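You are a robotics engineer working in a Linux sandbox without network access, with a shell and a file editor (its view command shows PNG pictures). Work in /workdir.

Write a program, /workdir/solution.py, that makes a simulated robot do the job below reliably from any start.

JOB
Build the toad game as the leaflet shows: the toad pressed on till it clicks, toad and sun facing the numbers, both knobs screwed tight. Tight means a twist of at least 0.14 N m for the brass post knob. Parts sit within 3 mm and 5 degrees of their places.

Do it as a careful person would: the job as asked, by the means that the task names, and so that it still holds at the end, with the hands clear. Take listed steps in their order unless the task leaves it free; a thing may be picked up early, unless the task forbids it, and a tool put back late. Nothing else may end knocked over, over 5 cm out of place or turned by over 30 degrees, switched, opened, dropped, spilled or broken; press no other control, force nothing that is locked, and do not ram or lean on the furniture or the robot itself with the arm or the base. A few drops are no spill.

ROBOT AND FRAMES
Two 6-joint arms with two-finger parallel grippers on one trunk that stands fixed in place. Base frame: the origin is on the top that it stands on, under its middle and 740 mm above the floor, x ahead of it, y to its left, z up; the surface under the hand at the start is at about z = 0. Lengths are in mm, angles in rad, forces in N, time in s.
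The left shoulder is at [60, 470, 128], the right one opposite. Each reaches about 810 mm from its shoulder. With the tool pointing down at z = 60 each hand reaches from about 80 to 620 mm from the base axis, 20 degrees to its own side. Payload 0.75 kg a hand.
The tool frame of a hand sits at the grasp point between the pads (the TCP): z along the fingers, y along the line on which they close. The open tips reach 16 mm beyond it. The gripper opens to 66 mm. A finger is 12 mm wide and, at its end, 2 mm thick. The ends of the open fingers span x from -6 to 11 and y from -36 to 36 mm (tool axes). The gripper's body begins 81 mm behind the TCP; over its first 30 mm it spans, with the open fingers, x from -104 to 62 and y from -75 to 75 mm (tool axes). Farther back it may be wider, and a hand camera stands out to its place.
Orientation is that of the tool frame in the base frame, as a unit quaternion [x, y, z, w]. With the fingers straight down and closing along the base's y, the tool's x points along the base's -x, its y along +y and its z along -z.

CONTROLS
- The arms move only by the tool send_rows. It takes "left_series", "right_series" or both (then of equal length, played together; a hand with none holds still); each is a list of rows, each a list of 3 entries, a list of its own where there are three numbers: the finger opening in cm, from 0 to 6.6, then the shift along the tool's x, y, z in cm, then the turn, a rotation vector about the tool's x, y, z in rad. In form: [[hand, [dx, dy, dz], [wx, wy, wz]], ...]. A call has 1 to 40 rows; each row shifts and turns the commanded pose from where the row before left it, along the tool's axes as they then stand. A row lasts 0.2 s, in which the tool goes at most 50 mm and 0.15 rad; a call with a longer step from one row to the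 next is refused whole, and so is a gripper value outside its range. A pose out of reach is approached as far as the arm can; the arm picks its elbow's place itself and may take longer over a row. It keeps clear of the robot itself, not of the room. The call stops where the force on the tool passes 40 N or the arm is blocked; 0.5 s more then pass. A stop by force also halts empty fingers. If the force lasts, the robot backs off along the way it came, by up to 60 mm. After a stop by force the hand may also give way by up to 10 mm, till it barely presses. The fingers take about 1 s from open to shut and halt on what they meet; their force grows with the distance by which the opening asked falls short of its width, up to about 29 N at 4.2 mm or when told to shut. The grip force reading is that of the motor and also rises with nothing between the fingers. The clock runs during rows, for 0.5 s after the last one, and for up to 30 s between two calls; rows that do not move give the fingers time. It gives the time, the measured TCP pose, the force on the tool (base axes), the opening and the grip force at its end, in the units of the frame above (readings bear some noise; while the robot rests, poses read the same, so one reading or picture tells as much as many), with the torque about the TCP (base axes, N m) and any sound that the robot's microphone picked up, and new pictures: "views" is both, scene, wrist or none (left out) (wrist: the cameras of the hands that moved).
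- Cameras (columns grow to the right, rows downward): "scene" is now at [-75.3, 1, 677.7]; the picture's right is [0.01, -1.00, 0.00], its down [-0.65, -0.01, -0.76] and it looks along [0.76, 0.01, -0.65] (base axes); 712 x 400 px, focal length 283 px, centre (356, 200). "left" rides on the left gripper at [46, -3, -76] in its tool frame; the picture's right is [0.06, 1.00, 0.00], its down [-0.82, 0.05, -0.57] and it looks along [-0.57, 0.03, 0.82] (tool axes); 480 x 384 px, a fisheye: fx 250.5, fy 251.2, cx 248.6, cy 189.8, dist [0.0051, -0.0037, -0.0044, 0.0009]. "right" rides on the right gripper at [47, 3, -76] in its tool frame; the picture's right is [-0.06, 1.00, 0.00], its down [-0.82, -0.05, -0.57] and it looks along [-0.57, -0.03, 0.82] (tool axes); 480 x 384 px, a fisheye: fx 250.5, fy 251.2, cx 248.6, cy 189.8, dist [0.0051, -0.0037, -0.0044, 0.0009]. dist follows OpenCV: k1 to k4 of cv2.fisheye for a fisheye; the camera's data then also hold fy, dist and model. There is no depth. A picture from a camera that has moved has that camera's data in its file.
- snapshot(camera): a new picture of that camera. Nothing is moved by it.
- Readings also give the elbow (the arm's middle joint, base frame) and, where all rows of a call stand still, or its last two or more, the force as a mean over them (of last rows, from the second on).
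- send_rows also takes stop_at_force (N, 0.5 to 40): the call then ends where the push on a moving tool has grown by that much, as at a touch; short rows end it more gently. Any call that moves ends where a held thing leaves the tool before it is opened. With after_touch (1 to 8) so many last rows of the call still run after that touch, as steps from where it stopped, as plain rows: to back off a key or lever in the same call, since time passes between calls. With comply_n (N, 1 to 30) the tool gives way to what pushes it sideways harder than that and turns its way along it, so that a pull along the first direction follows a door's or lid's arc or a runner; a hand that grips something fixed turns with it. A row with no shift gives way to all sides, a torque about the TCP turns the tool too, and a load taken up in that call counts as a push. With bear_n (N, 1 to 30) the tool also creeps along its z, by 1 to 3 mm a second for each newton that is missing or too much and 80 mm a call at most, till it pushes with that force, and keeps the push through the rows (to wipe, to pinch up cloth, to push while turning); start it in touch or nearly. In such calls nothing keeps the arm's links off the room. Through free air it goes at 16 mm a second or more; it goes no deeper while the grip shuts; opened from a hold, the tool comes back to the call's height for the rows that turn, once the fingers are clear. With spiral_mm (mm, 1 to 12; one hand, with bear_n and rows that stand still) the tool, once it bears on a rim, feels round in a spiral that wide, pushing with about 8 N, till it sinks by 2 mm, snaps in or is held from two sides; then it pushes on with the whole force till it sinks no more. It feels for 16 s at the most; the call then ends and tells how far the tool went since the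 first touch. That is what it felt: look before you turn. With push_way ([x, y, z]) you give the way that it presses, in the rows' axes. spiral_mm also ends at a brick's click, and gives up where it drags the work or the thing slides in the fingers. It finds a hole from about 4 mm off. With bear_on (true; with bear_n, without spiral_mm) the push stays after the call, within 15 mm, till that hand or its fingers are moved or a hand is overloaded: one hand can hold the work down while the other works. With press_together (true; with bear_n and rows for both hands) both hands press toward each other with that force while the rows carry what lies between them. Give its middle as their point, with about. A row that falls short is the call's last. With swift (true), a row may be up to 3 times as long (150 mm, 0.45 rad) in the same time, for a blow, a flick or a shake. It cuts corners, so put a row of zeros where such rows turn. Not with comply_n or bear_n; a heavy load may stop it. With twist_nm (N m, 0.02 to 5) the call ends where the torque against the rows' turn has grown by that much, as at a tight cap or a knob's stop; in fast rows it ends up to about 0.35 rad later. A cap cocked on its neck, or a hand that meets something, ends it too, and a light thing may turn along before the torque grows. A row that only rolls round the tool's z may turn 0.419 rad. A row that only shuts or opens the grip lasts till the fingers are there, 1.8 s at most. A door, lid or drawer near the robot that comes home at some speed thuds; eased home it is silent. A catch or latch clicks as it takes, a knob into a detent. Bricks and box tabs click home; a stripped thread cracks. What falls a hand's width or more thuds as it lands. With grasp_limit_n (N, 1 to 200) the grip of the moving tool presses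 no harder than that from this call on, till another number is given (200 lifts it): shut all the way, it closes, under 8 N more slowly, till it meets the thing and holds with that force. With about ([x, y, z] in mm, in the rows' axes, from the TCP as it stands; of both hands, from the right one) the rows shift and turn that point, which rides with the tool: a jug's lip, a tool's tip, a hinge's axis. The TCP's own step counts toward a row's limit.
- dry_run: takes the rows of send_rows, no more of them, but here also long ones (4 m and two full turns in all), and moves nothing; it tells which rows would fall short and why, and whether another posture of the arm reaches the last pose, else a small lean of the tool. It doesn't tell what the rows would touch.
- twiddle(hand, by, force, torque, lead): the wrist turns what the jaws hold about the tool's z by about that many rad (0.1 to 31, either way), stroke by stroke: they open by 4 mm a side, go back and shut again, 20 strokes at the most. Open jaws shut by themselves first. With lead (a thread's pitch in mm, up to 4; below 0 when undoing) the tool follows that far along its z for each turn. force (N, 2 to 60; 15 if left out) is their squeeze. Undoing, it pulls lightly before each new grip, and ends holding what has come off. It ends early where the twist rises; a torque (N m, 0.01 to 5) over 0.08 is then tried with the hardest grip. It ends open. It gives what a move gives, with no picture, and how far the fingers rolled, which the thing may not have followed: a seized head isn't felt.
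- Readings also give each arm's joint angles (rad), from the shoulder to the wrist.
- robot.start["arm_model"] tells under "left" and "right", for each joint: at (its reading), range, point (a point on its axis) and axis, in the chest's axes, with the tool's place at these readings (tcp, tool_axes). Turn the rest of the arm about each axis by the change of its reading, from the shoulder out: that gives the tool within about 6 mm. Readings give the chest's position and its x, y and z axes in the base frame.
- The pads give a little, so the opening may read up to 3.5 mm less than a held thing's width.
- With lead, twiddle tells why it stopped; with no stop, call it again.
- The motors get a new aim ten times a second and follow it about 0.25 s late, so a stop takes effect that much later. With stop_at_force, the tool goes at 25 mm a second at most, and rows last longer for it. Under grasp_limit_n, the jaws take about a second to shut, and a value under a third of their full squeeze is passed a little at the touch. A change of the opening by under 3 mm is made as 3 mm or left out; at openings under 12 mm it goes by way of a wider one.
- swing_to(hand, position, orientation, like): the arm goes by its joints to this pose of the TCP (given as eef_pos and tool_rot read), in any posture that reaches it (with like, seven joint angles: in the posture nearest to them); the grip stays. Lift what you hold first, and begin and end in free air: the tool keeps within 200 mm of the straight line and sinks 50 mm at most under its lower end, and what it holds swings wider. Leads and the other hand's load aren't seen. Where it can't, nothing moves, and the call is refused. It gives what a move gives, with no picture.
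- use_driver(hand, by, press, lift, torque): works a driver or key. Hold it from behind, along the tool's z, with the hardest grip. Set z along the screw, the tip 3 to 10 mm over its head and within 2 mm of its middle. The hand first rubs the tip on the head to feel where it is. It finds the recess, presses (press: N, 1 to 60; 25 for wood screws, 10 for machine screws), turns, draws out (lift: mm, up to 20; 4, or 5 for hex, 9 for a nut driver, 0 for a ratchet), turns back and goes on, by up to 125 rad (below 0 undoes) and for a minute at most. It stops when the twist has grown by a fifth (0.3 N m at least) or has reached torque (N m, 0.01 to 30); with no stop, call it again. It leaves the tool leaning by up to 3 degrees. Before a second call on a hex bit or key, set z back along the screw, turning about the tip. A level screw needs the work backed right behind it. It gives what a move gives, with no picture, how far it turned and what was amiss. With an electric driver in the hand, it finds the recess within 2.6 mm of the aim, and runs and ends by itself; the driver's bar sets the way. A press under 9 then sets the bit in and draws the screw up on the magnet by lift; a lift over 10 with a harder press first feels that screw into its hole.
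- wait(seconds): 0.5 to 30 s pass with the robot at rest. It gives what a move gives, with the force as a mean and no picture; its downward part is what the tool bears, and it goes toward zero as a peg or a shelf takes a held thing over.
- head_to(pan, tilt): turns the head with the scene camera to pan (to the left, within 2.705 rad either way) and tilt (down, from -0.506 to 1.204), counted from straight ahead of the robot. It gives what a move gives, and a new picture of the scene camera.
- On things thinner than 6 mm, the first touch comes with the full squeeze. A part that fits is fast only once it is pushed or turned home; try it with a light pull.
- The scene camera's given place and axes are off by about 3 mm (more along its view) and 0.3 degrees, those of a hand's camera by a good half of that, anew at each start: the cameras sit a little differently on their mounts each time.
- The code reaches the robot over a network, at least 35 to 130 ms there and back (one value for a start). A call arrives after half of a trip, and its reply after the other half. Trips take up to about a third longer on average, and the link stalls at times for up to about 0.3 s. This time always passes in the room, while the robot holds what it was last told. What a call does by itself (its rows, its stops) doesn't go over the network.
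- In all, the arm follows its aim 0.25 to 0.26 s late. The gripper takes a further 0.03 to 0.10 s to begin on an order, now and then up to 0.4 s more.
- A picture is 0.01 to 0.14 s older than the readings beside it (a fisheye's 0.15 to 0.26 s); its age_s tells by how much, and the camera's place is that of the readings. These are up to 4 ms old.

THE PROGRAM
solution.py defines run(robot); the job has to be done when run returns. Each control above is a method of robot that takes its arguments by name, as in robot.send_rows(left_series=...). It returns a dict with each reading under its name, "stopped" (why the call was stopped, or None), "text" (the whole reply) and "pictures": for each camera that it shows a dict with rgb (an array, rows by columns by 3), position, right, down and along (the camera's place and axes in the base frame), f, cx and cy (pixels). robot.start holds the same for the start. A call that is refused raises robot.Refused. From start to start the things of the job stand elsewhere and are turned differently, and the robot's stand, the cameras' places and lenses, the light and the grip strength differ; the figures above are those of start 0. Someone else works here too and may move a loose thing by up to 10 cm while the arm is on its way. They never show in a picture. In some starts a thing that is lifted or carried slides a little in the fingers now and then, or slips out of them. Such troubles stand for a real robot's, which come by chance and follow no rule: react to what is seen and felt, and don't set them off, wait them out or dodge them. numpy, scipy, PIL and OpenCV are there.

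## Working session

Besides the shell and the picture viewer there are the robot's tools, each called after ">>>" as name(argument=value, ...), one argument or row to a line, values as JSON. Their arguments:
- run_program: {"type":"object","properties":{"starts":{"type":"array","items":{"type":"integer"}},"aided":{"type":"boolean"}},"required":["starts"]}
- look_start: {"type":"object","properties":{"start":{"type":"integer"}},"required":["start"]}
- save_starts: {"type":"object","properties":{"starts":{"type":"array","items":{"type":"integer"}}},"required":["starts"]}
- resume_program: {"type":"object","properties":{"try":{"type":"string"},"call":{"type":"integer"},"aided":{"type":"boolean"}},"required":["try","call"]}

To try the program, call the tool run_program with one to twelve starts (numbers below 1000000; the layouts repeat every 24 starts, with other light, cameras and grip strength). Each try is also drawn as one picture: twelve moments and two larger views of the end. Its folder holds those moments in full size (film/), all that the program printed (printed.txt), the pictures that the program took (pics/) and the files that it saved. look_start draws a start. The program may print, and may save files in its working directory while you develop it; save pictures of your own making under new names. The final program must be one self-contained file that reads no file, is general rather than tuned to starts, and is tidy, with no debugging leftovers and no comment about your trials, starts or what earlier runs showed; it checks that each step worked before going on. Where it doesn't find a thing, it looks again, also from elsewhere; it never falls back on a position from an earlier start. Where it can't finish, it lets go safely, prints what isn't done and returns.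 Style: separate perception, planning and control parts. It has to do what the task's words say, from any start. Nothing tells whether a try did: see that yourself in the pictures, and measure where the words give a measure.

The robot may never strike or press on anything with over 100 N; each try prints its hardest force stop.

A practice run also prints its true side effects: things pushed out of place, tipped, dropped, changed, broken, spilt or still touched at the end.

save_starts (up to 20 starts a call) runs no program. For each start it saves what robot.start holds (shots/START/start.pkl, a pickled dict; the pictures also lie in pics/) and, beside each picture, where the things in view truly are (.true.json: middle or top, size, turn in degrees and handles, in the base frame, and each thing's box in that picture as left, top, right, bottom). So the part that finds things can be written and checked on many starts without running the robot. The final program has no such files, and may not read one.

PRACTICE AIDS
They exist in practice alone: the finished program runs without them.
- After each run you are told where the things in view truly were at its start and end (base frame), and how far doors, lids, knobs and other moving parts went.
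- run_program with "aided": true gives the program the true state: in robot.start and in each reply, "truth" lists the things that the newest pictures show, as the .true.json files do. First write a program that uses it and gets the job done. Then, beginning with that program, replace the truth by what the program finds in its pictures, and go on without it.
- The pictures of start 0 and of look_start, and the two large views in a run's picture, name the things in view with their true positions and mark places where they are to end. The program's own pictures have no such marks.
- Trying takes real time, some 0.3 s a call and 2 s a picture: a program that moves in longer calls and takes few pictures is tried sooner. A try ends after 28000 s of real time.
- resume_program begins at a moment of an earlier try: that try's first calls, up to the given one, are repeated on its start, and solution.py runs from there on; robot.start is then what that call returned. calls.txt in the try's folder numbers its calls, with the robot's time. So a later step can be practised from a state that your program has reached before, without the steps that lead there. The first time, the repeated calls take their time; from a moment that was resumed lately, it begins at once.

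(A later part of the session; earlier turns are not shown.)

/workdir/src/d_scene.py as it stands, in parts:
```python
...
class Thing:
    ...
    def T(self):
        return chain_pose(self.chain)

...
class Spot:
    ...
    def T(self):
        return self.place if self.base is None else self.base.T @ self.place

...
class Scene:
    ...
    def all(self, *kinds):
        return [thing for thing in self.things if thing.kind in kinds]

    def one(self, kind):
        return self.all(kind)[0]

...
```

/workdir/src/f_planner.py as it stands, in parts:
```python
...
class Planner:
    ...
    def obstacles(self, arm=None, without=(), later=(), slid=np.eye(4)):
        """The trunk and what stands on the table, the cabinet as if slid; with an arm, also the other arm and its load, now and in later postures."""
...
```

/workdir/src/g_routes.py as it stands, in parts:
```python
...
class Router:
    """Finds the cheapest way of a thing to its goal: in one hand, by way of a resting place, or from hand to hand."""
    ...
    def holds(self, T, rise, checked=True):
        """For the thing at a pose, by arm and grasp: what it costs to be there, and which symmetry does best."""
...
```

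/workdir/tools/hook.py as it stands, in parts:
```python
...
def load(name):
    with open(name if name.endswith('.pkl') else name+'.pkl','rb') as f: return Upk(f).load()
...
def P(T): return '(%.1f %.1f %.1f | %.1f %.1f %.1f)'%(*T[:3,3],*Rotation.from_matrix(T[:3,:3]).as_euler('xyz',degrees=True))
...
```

```bash
cd /workdir; for s in 315 329; do echo == $s; grep -n -A14 "PRINT DROP divider" runs/067_start$s/log.txt | grep "DROP\|search\|true\|TIGHT\|ROUTE" | cut -c1-220; done; echo; grep -A12 "PRINT DROP knob" runs/067_start315/log.txt | grep "DROP\|search\|true\|TIGHT\|ROUTE" | cut -c1-220; echo; awk -F'[][ ]' '$2>=1290 && $2<=1480' runs/067_start320/log.txt | grep "ROUTE\|PRINT\|TIGHT\|true\|free spot" | cut -c1-200
```

```text
== 315
49:[91 210 269] PRINT DROP divider [541. 258. 174.]
53-[104 226 296] search divider True (525.5 257.3 7.5 | 45.8 -0.6 -87.9) [0.9  0.95]
54-[107 244 327] search divider True (526.3 257.3 7.0 | 46.7 -0.1 -87.9) [0.95 0.99]
55-[107 244 327]   true divider [582.0, 259.0, 28.0] 92.0 0 [5.0, 51.0] believed (583.5 258.7 5.0 | 0.0 -0.0 92.0) [584. 259.  28.]
56-[107 244 327]   true divider [508.0, 257.0, 23.0] 92.0 46 [4.0, 41.0] believed (526.3 257.3 7.0 | 46.7 -0.1 -87.9) [509. 257.  23.]
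58-[107 244 327] ROUTE divider left fit inf pad[-60   0  34] lean75 w6 (429.9 -14.2 10.0 | -0.0 0.0 179.8) None
59-[107 244 327] ROUTE divider left fit inf pad[-60   0  34] lean75 w6 (429.6 -84.2 10.0 | -0.0 0.0 179.8) None
60-[107 244 327] ROUTE divider left fit 3.6 pad[ 0  0 34] lean30 w6 (429.9 -14.2 10.0 | -0.0 0.0 179.8) None
61-[107 244 327] ROUTE divider left hand over 10.2 pad[45  0 34] lean45 w6 (398.3 -90.5 178.2 | -20.8 -0.4 85.5) pad[ 0  0 34] lean15 w6
62-[107 244 327] ROUTE divider left fit 3.6 pad[ 0  0 34] lean30 w6 (429.9 -14.2 10.0 | -0.0 0.0 179.8) None
68:[123 285 361] PRINT DROP divider [575. 231.  97.]
71-[136 300 387] search divider True (589.1 234.7 19.0 | -78.8 0.5 66.0) [0.94 0.86]
72-[139 321 418] search divider True (588.6 234.6 18.3 | -80.8 1.0 66.0) [0.94 0.95]
73-[139 321 418]   true divider [508.0, 257.0, 23.0] 92.0 46 [4.0, 41.0] believed (526.4 257.9 6.4 | 46.6 -0.6 -87.8) [510. 257.  22.]
74-[139 321 418]   true divider [566.0, 244.0, 22.0] 66.0 80 [14.0, 30.0] believed (588.6 234.6 18.3 | -80.8 1.0 66.0) [568. 244.  22.]
76-[139 321 418] ROUTE divider left fit inf pad[-60   0  34] lean75 w6 (429.8 -14.0 10.0 | -0.0 0.0 179.6) None
77-[139 321 418] ROUTE divider left fit inf pad[-60   0  34] lean75 w6 (429.3 -84.0 10.0 | -0.0 0.0 179.6) None
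78-[139 321 418] ROUTE divider left fit inf pad[-60   0  34] lean75 w6 (429.8 -14.0 10.0 | -0.0 0.0 179.6) None
79-[139 321 418] ROUTE divider left fit inf pad[-60   0  34] lean75 w6 (429.3 -84.0 10.0 | -0.0 0.0 179.6) None
80-[139 321 419] ROUTE divider left fit inf pad[-60   0  34] lean75 w6 (429.8 -14.0 10.0 | -0.0 0.0 179.6) None
81-[139 321 421] TIGHT None
== 329
59:[149 302 381] PRINT DROP divider [478.  59. 235.]
63-[162 323 410] search divider True (419.4 -4.2 15.2 | 69.6 -5.7 159.1) [0.73 0.96]
64-[165 338 440] search divider True (414.4 10.3 22.0 | 56.8 -5.3 151.7) [0.68 1.  ]
65-[165 338 440]   true divider [595.0, 254.0, 28.0] 91.0 0 [5.0, 51.0] believed (596.8 249.9 5.0 | 0.0 -0.0 90.3) [597. 250.  28.]
66-[165 338 440]   true divider [429.0, 24.0, 47.0] -23.0 64 [9.0, 84.0] believed (414.4 10.3 22.0 | 56.8 -5.3 151.7) [425.  27.  35.]
68-[165 338 440] ROUTE divider left fit inf pad[-60   0  34] lean75 w6 (432.3 -20.0 10.0 | -0.0 0.0 179.6) None
69-[165 338 440] ROUTE divider left fit inf pad[-60   0  34] lean75 w6 (431.8 -90.0 10.0 | -0.0 0.0 179.6) None
70-[165 338 440] ROUTE divider left fit 4.3 pad[ 0  0 34] lean30 w6 (432.3 -20.0 10.0 | -0.0 0.0 179.6) None
71-[165 338 441] ROUTE divider left hand over 10.3 pad[45  0 34] lean45 w6 (398.3 -90.5 178.2 | -20.8 -0.4 85.5) pad[ 0  0 34] lean15 w6
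72-[165 338 441] ROUTE divider left fit 4.3 pad[ 0  0 34] lean30 w6 (432.3 -20.0 10.0 | -0.0 0.0 179.6) None
79:[181 380 478] PRINT DROP divider [547. 131. 121.]
82-[194 398 511] search divider True (568.7 85.7 4.1 | 73.4 1.0 -179.6) [0.84 0.93]
83-[197 417 544] search divider True (568.7 85.7 2.7 | 71.6 0.3 -179.3) [0.88 0.97]
84-[197 417 544]   true divider [429.0, 24.0, 47.0] -23.0 64 [9.0, 84.0] believed (415.8 11.2 24.5 | 59.0 -7.7 152.3) [427.  28.  36.]
85-[197 417 544]   true divider [569.0, 111.0, 10.0] 1.0 109 [0.0, 20.0] believed (568.7 85.7 2.7 | 71.6 0.3 -179.3) [568. 108.  10.]
87-[197 417 544] ROUTE divider left fit inf pad[-60   0  34] lean75 w6 (432.2 -19.9 10.0 | 0.0 -0.0 179.5) None
88-[197 417 544] ROUTE divider left fit inf pad[-60   0  34] lean75 w6 (431.7 -89.9 10.0 | 0.0 -0.0 179.5) None
89-[197 417 544] ROUTE divider left fit inf pad[-60   0  34] lean75 w6 (432.2 -19.9 10.0 | 0.0 -0.0 179.5) None
90-[197 417 544] ROUTE divider left fit inf pad[-60   0  34] lean75 w6 (431.7 -89.9 10.0 | 0.0 -0.0 179.5) None
91-[197 417 544] ROUTE divider left fit inf pad[-60   0  34] lean75 w6 (432.2 -19.9 10.0 | 0.0 -0.0 179.5) None
92-[197 417 548] TIGHT ('right', 'pad[-28   7  23] lean91 w46')

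[393 808 1126] PRINT DROP knob [ 563. -128.  128.]
[405 826 1147] search knob True (554.4 -50.3 12.4 | 70.7 81.7 -34.4) [0.68 0.68]
[408 837 1166] search knob True (554.1 -52.4 14.1 | 170.1 74.6 60.7) [0.71 0.72]
[408 837 1166]   true knob [590.0, -445.0, 14.0] 90.0 0 [5.0, 24.0] believed (594.4 -447.3 5.8 | 4.4 -1.1 -0.3) [ 594. -448.   15.]
[408 837 1166]   true knob [551.0, -59.0, 13.0] 80.0 90 [-5.0, 30.0] believed (554.1 -52.4 14.1 | 170.1 74.6 60.7) [551. -61.  12.]
[408 837 1168] ROUTE knob left fit inf pad[-2  0  7] lean50 w25 (329.7 75.8 106.0 | -0.0 -0.0 -90.3) None
[408 837 1168] TIGHT None

[1290 2739 3766]   true cabinet [425.0, -47.0, 59.0] 91.0 0 [0.0, 117.0] believed (428.9 -49.2 0.0 | -0.0 -0.0 89.7) [429. -49.  58.]
[1290 2739 3766]   true side board [429.0, 44.0, 94.0] -175.0 80 [65.0, 122.0] believed (431.5 73.3 86.7 | 80.7 -12.8 5.2) [433.  46.  91.]
[1290 2739 3766]   true side board [427.0, -169.0, 93.0] -179.0 0 [66.0, 120.0] believed (428.3 -171.2 66.0 | -0.0 0.0 179.7) [ 428. -171.   93.]
[1290 2739 3766] PRINT Built in: side board.
[1291 2739 3769] ROUTE side board left hand over 39.7 pad[ 0  4 27] lean90 w53 (385.8 20.7 182.6 | 42.5 30.4 -17.4) pad[38  0 36] lean0 w6
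[1306 2762 3793] ROUTE side board left hand over 37.1 pad[ 0  5 27] lean92 w52 (385.8 20.7 182.6 | 42.5 30.4 -17.4) pad[38  0 36] lean0 w6
[1320 2782 3820] ROUTE side board right hand over 53.1 pad[37  0 36] lean0 w5 (397.9 -85.0 174.3 | 17.2 10.2 -87.5) pad[-76   0  27] lean45 w6
[1335 2809 3854] ROUTE side board left hand over 64.0 pad[-75   0  27] lean45 w5 (397.9 -85.0 174.3 | 17.2 10.2 -87.5) pad[ 0  0 41] lean0 w6
[1349 2830 3882] ROUTE side board right hand over 53.1 pad[ 0  0 41] lean0 w5 (397.9 -85.0 174.3 | 17.2 10.2 -87.5) pad[-76   0  27] lean45 w6
[1365 2852 3910] ROUTE side board left hand over 64.0 pad[-75   0  26] lean45 w5 (397.9 -85.0 174.3 | 17.2 10.2 -87.5) pad[ 0  0 41] lean0 w6
[1381 2868 3931] ROUTE side board right hand over 53.2 pad[ 1  0 41] lean0 w5 (397.9 -85.0 174.3 | 17.2 10.2 -87.5) pad[-76   0  27] lean45 w6
[1397 2884 3954] ROUTE side board left hand over 64.0 pad[-76   0  25] lean45 w5 (397.9 -85.0 174.3 | 17.2 10.2 -87.5) pad[ 0  0 41] lean0 w6
[1413 2900 3977] ROUTE side board right hand over 53.1 pad[ 0  0 38] lean1 w5 (397.9 -85.0 174.3 | 17.2 10.2 -87.5) pad[-76   0  27] lean45 w6
[1426 2919 4005] ROUTE side board left hand over 64.0 pad[-75   0  27] lean45 w5 (397.9 -85.0 174.3 | 17.2 10.2 -87.5) pad[ 0  0 41] lean0 w6
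[1440 2933 4027] ROUTE side board right hand over 53.1 pad[ 0  0 40] lean0 w5 (397.9 -85.0 174.3 | 17.2 10.2 -87.5) pad[-76   0  27] lean45 w6
[1456 2955 4058] ROUTE side board left hand over 64.0 pad[-76   0  26] lean45 w5 (397.9 -85.0 174.3 | 17.2 10.2 -87.5) pad[ 0  0 41] lean0 w6
[1472 2971 4084] PRINT Trouble: the side board did not get into a hand that can fit it.
[1475 2973 4087] ROUTE side board right hand over 25.1 pad[ 1  0 40] lean0 w5 (397.9 -85.0 174.3 | 17.2 10.2 -87.5) pad[-76   0  27] lean45 w6
```

```bash
cd /workdir; L=runs/067_start315/log.txt; awk -F'[][ ]' '$2>=163 && $2<=375' $L | grep "ROUTE\|PRINT\|TIGHT\|true\|search\|INSERTED\|sight\|fingers" | grep -v "fit inf" | cut -c1-190 | head -60; echo ......; awk -F'[][ ]' '$2>=884 && $2<=970' $L | grep "ROUTE\|PRINT\|TIGHT\|true\|search\|INSERTED\|sight\|in hand" | cut -c1-190
```

```text
[163 440 606] search divider True (527.3 257.8 7.5 | 47.2 -0.2 -87.8) [0.91 0.96]
[163 440 606]   true divider [566.0, 244.0, 22.0] 66.0 80 [14.0, 30.0] believed (589.1 234.8 19.2 | -81.7 0.7 66.1) [568. 244.  23.]
[163 440 606]   true divider [508.0, 257.0, 23.0] 92.0 46 [4.0, 41.0] believed (527.3 257.8 7.5 | 47.2 -0.2 -87.8) [510. 257.  23.]
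[163 440 608] TIGHT None
[163 440 608] PRINT Trouble: the divider lies where no hand gets at it.
[163 440 608] PRINT GIVEN UP divider
[166 465 644] TIGHT ('left', 'pad[ 2 -6 23] lean82 w46')
[170 486 660] sight divider True [0.96 0.97] (588.1 233.3 19.0 | -81.0 0.6 66.1) 
[173 489 664] sight divider True [0.97 0.97] (587.9 233.1 19.0 | -80.5 0.7 66.1) 
[178 494 670] fingers 0 [45.2]
[181 497 675] sight divider True [0.94 0.96] (589.5 233.0 45.9 | -80.5 0.3 67.2) 
[181 497 675] ROUTE divider left hand over 13.6 pad[ 1 -5 24] lean82 w45 (477.4 20.2 191.2 | -62.6 34.7 176.2) pad[-30   0  34] lean15 w6
[182 506 688] PRINT Trouble: the divider slipped out of the left hand.
[193 525 719] search divider True (425.8 -43.3 13.1 | -88.7 0.0 -115.7) [0.95 0.99]
[197 545 755] search divider True (425.6 -44.2 13.7 | -91.6 -0.0 -115.7) [0.96 1.  ]
[197 545 755]   true divider [445.0, -53.0, 13.0] 64.0 90 [10.0, 16.0] believed (425.6 -44.2 13.7 | -91.6 -0.0 -115.7) [447. -54.  13.]
[197 545 757] TIGHT ('right', 'pad[ 3 -7 23] lean92 w46')
[201 571 780] sight divider True [0.94 0.87] (425.0 -45.2 14.9 | -90.1 -0.1 -115.7) 
[204 574 785] sight divider True [0.94 0.68] (424.4 -45.3 14.5 | -89.9 0.1 -115.4) 
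[209 580 789] fingers 0 [44.9]
[212 582 793] sight divider True [0.94 0.97] (425.5 -45.4 38.7 | -90.1 0.5 -115.6) 
[212 582 793] ROUTE divider right hand over 14.3 pad[ 2 -8 23] lean92 w45 (380.6 -13.8 183.7 | -44.2 12.9 -21.2) pad[-30   0  34] lean30 w6
[217 595 808] sight divider True [0.94 0.96] (377.5 -13.9 185.0 | -44.4 13.6 -22.4) 
[220 598 812] sight divider True [0.88 0.95] (378.0 -14.3 184.6 | -44.4 13.3 -22.6) 
[225 604 819] fingers 0 [4.9]
[228 607 823] ROUTE divider left fit 5.6 pad[-31   0  35] lean30 w5 (429.7 -13.2 10.0 | 0.0 0.0 -0.4) None
[233 618 835] sight divider True [0.91 0.74] (432.1 -12.6 70.4 | 0.1 -0.5 -0.3) 
[240 632 852] sight divider True [0.87 0.99] (432.5 -12.3 69.8 | 0.4 -0.8 0.2) 
[295 678 923] INSERTED divider x -0.3..-0.2 y -1.4..-1.1 z 1.4..1.6
[301 682 933] sight divider True [0.9  0.92] (428.4 -13.0 10.5 | 0.8 -0.1 -0.0) x -1.3..-1.3 y 0.4..0.6 z 0.3..0.7
[301 682 933]   true cabinet [428.0, -48.0, 59.0] 90.0 0 [0.0, 117.0] believed (429.7 -48.4 0.0 | 0.0 -0.0 89.9) [430. -48.  58.]
[301 682 933]   true divider [428.0, -12.0, 33.0] 180.0 180 [10.0, 56.0] believed (429.7 -13.4 10.0 | 0.0 0.0 -0.1) [430. -13.  33.]
[301 682 933] PRINT Built in: divider.
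[302 682 935] ROUTE deck right fit 0.9 pad[ 0 30 17] lean15 w14 (429.8 -48.6 58.0 | -0.0 0.0 89.7) None
[306 691 943] sight deck True [0.89 0.99] (470.8 -347.0 23.0 | 0.0 -0.0 90.4) 
[309 694 947] sight deck True [0.9  0.99] (472.0 -346.3 23.0 | -0.0 0.0 90.2) 
[312 697 952] fingers 0 [13.3]
[315 700 957] sight deck True [0.9  0.98] (472.5 -345.0 44.4 | 0.2 -0.0 89.7) 
[315 700 957] ROUTE deck right fit 0.8 pad[ 0 30 18] lean15 w13 (429.8 -48.6 58.0 | -0.0 0.0 89.7) None
[320 710 972] sight deck True [0.92 0.98] (430.3 -49.3 118.1 | 0.3 -0.0 89.7) 
[327 724 997] sight deck True [0.92 0.96] (429.1 -49.7 118.8 | -0.0 0.5 89.5) 
[368 759 1058] INSERTED deck x 0.8..1.3 y -0.4..0.1 z 0.3..1.4
[374 764 1066] sight deck True [0.9  0.97] (429.6 -49.1 58.8 | 0.1 0.0 89.6) x -0.7..0.3 y -0.5..0.8 z 0.5..1.0
[374 764 1066]   true cabinet [428.0, -48.0, 59.0] 90.0 0 [0.0, 117.0] believed (429.7 -48.9 0.0 | -0.0 -0.0 89.9) [430. -49.  58.]
[374 764 1066]   true deck [428.0, -48.0, 75.0] 89.0 0 [58.0, 92.0] believed (429.7 -48.9 58.0 | -0.0 -0.0 89.9) [430. -49.  75.]
[374 764 1066] PRINT Built in: deck.
[375 764 1073] ROUTE knob right rest 16.8 pad[ 3  0 13] lean30 w25 (415.0 42.5 66.0 | 0.0 0.0 -105.0) None
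......
[884 1656 2234] PRINT DROP sun board [404. 250. 130.]
[887 1660 2237] PRINT Trouble: the sun board slipped out of the left hand.
[897 1670 2257] search sun board True (394.7 246.9 22.4 | 99.9 -0.2 -88.4) [0.89 0.8 ]
[900 1685 2279] search sun board True (395.2 246.1 23.2 | 101.3 0.1 -88.3) [0.92 0.83]
[900 1685 2279]   true sun board [342.0, 245.0, 13.0] 92.0 101 [0.0, 26.0] believed (395.2 246.1 23.2 | 101.3 0.1 -88.3) [343. 245.  13.]
[900 1685 2279] ROUTE sun board left hand over 14.2 pad[99  4 20] lean90 w40 (394.7 -52.2 163.0 | 36.7 -29.6 26.5) pad[ 0  0 94] lean15 w6
[904 1707 2294] sight sun board True [0.92 0.99] (394.6 245.5 26.6 | 101.0 1.3 -88.3) 
[907 1712 2297] sight sun board True [0.93 0.88] (394.3 245.6 27.8 | 101.6 1.8 -88.4) 
[913 1718 2305] sight sun board True [0.94 0.97] (393.4 245.4 50.7 | 101.0 1.9 -88.3) 
[913 1718 2305] ROUTE sun board left hand over 9.4 pad[99  5 20] lean90 w39 (394.7 -52.2 163.0 | 36.7 -29.6 26.5) pad[ 0  0 94] lean15 w6
[918 1734 2322] sight sun board True [0.93 0.73] (395.5 -54.5 160.8 | 35.2 -31.1 28.4) 
[921 1739 2330] in hand (0.42 -0.26 2.72 | 0.22 -1.35 0.05)
[921 1739 2330] sight sun board True [0.86 0.73] (393.0 -57.1 160.9 | 34.9 -30.4 28.7) 
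[927 1749 2340] ROUTE sun board right fit 0.8 pad[-1  0 93] lean15 w5 (330.4 -49.0 66.0 | -0.0 0.0 89.9) None
[930 1756 2350] sight sun board True [0.91 0.81] (330.2 -47.4 111.9 | -0.5 0.8 89.8) 
[937 1777 2373] sight sun board True [0.76 0.86] (330.5 -46.9 114.5 | -0.1 -0.4 89.4) 
[963 1799 2408] INSERTED sun board x 0.9..0.9 y 0.1..0.6 z -0.2..-0.0
[969 1804 2417] sight sun board True [0.94 0.79] (331.0 -48.9 66.1 | 0.0 0.3 89.7) x 0.7..0.7 y -0.3..-0.3 z -0.5..0.7
[969 1804 2417]   true cabinet [428.0, -48.0, 59.0] 90.0 0 [0.0, 117.0] believed (429.8 -50.1 0.0 | 0.0 -0.0 89.7) [430. -50.  58.]
[969 1804 2417]   true sun board [329.0, -46.0, 119.0] -90.0 0 [66.0, 172.0] believed (330.7 -49.6 66.0 | 0.0 -0.0 89.7) [331. -50. 119.]
[969 1804 2417] PRINT Built in: sun board.
[970 1804 2419] ROUTE side board left fit 1.2 pad[ 0  0 41] lean15 w6 (430.2 71.5 66.0 | 0.0 0.0 179.6) None
[970 1804 2419] ROUTE side board left hand over 9.8 pad[76  0 27] lean30 w6 (399.7 -90.6 174.4 | -20.8 -0.4 85.5) pad[ 0  0 41] lean15 w6
[970 1804 2419] ROUTE side board left fit 1.2 pad[ 0  0 41] lean15 w6 (430.2 71.5 66.0 | 0.0 0.0 179.6) None
[970 1804 2420] ROUTE side board left hand over 9.8 pad[76  0 27] lean30 w6 (399.7 -90.6 174.4 | -20.8 -0.4 85.5) pad[ 0  0 41] lean15 w6
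[970 1804 2420] ROUTE side board left fit 1.2 pad[ 0  0 41] lean15 w6 (430.2 71.5 66.0 | 0.0 0.0 179.6) None
```

```bash
cd /workdir; ls runs/067_start320 | grep "^c" | tr '\n' ' '; cat > /tmp/d1.py <<'E'
exec(open('/workdir/tools/mv.py').read())
J=load('/workdir/runs/067_start320/c1290')
for t in J.scene.things: print(t.kind,P(t.T),np.round(t.middle),t.link.pinned,getattr(t.carrier,'kind',None))
print([P(p) for p in J.open_places['side board']])
th=[t for t in J.scene.all('side board') if not t.link.pinned][0]; cab=J.scene.one('cabinet'); goal=cab.T@J.open_places['side board'][0]
r=Router(J.planner,th); print(np.isfinite(r.holds(goal,55,False)[0]).sum(1),np.isfinite(r.holds(goal,55)[0]).sum(1))
for o in J.scene.things:
    r.obstacles=J.planner.obstacles(without=[th,o]); print(o.kind,np.isfinite(r.holds(goal,55)[0]).sum(1))
E
python3 /tmp/d1.py
```

```text
c0.pkl c1081.pkl c1137.pkl c1177.pkl c1208.pkl c1290.pkl c132.pkl c183.pkl c2367.pkl c2376.pkl c245.pkl c2532.pkl c2680.pkl c365.pkl c439.pkl c46.pkl c502.pkl c622.pkl c662.pkl c664.pkl c698.pkl c754.pkl c782.pkl c851.pkl c916.pkl c945.pkl c994.pkl calls.txt cabinet (428.9 -49.2 0.0 | -0.0 -0.0 89.7) [429. -49.  58.] False None
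deck tray (469.7 -348.0 -0.0 | -0.0 0.0 89.1) [ 470. -348.   11.] False None
leaflet (165.4 -29.8 0.0 | 0.0 0.0 89.0) [165. -30. 133.] False None
board tray (477.5 260.8 -0.0 | -0.0 -0.0 88.9) [478. 261.   9.] False None
sun board (329.5 -48.8 65.8 | 0.0 -0.0 89.9) [330. -49. 119.] True cabinet
toad (399.8 -47.8 66.3 | -0.0 -0.1 89.8) [403. -48.  94.] True deck
wheel (475.2 -47.9 73.4 | -0.5 -0.4 -90.1) [475. -48.  84.] True deck
knob (497.4 -509.2 0.0 | 0.0 0.0 0.1) [ 497. -509.    9.] False None
bridge (474.7 -118.1 66.1 | -0.0 0.1 -90.3) [ 475. -118.   84.] True deck
divider (429.1 -14.2 10.0 | 0.0 -0.0 -0.3) [429. -14.  33.] True cabinet
divider (428.7 -84.2 10.0 | 0.0 -0.0 -0.3) [429. -84.  33.] True cabinet
deck (429.6 -48.0 58.2 | -0.0 -0.1 89.8) [430. -48.  75.] True cabinet
knob (384.2 503.5 -0.0 | -0.0 0.0 -161.9) [384. 504.   9.] False None
bridge (475.2 21.8 66.4 | 0.0 0.1 -90.3) [475.  22.  85.] True deck
side board (431.5 73.3 86.7 | 80.7 -12.8 5.2) [433.  46.  91.] False deck
side board (428.3 -171.2 66.0 | -0.0 0.0 179.7) [ 428. -171.   93.] True cabinet
['(122.0 0.0 66.0 | 0.0 0.0 90.0)']
[59  3] [40  0]
cabinet [40  0]
deck tray [40  0]
leaflet [40  0]
board tray [40  0]
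sun board [51  0]
toad [40  0]
wheel [40  0]
knob [40  0]
bridge [40  0]
divider [40  0]
divider [40  0]
deck [40  0]
knob [40  0]
bridge [40  0]
side board [40  0]
side board [40  0]
```

```bash
cd /workdir && ls && wc -l src/*.py && ls runs | tail -20 && nproc
```

```text
pics
runs
shots
solution.py
src
start0
tools
view
   305 src/a_geometry.py
   208 src/b_models.py
   390 src/c_vision.py
   379 src/d_scene.py
   150 src/e_kinematics.py
   239 src/f_planner.py
   311 src/g_routes.py
   313 src/h_station.py
   560 src/i_skills.py
   130 src/j_job.py
  2985 total
063_start1004
063_start1005
063_start1006
064_start295
064_start296
064_start297
064_start298
064_start301
064_start303
065_start296
066_start1007
066_start1008
066_start1009
066_start1010
066_start1011
066_start1012
067_start310
067_start315
067_start320
067_start329
2
```

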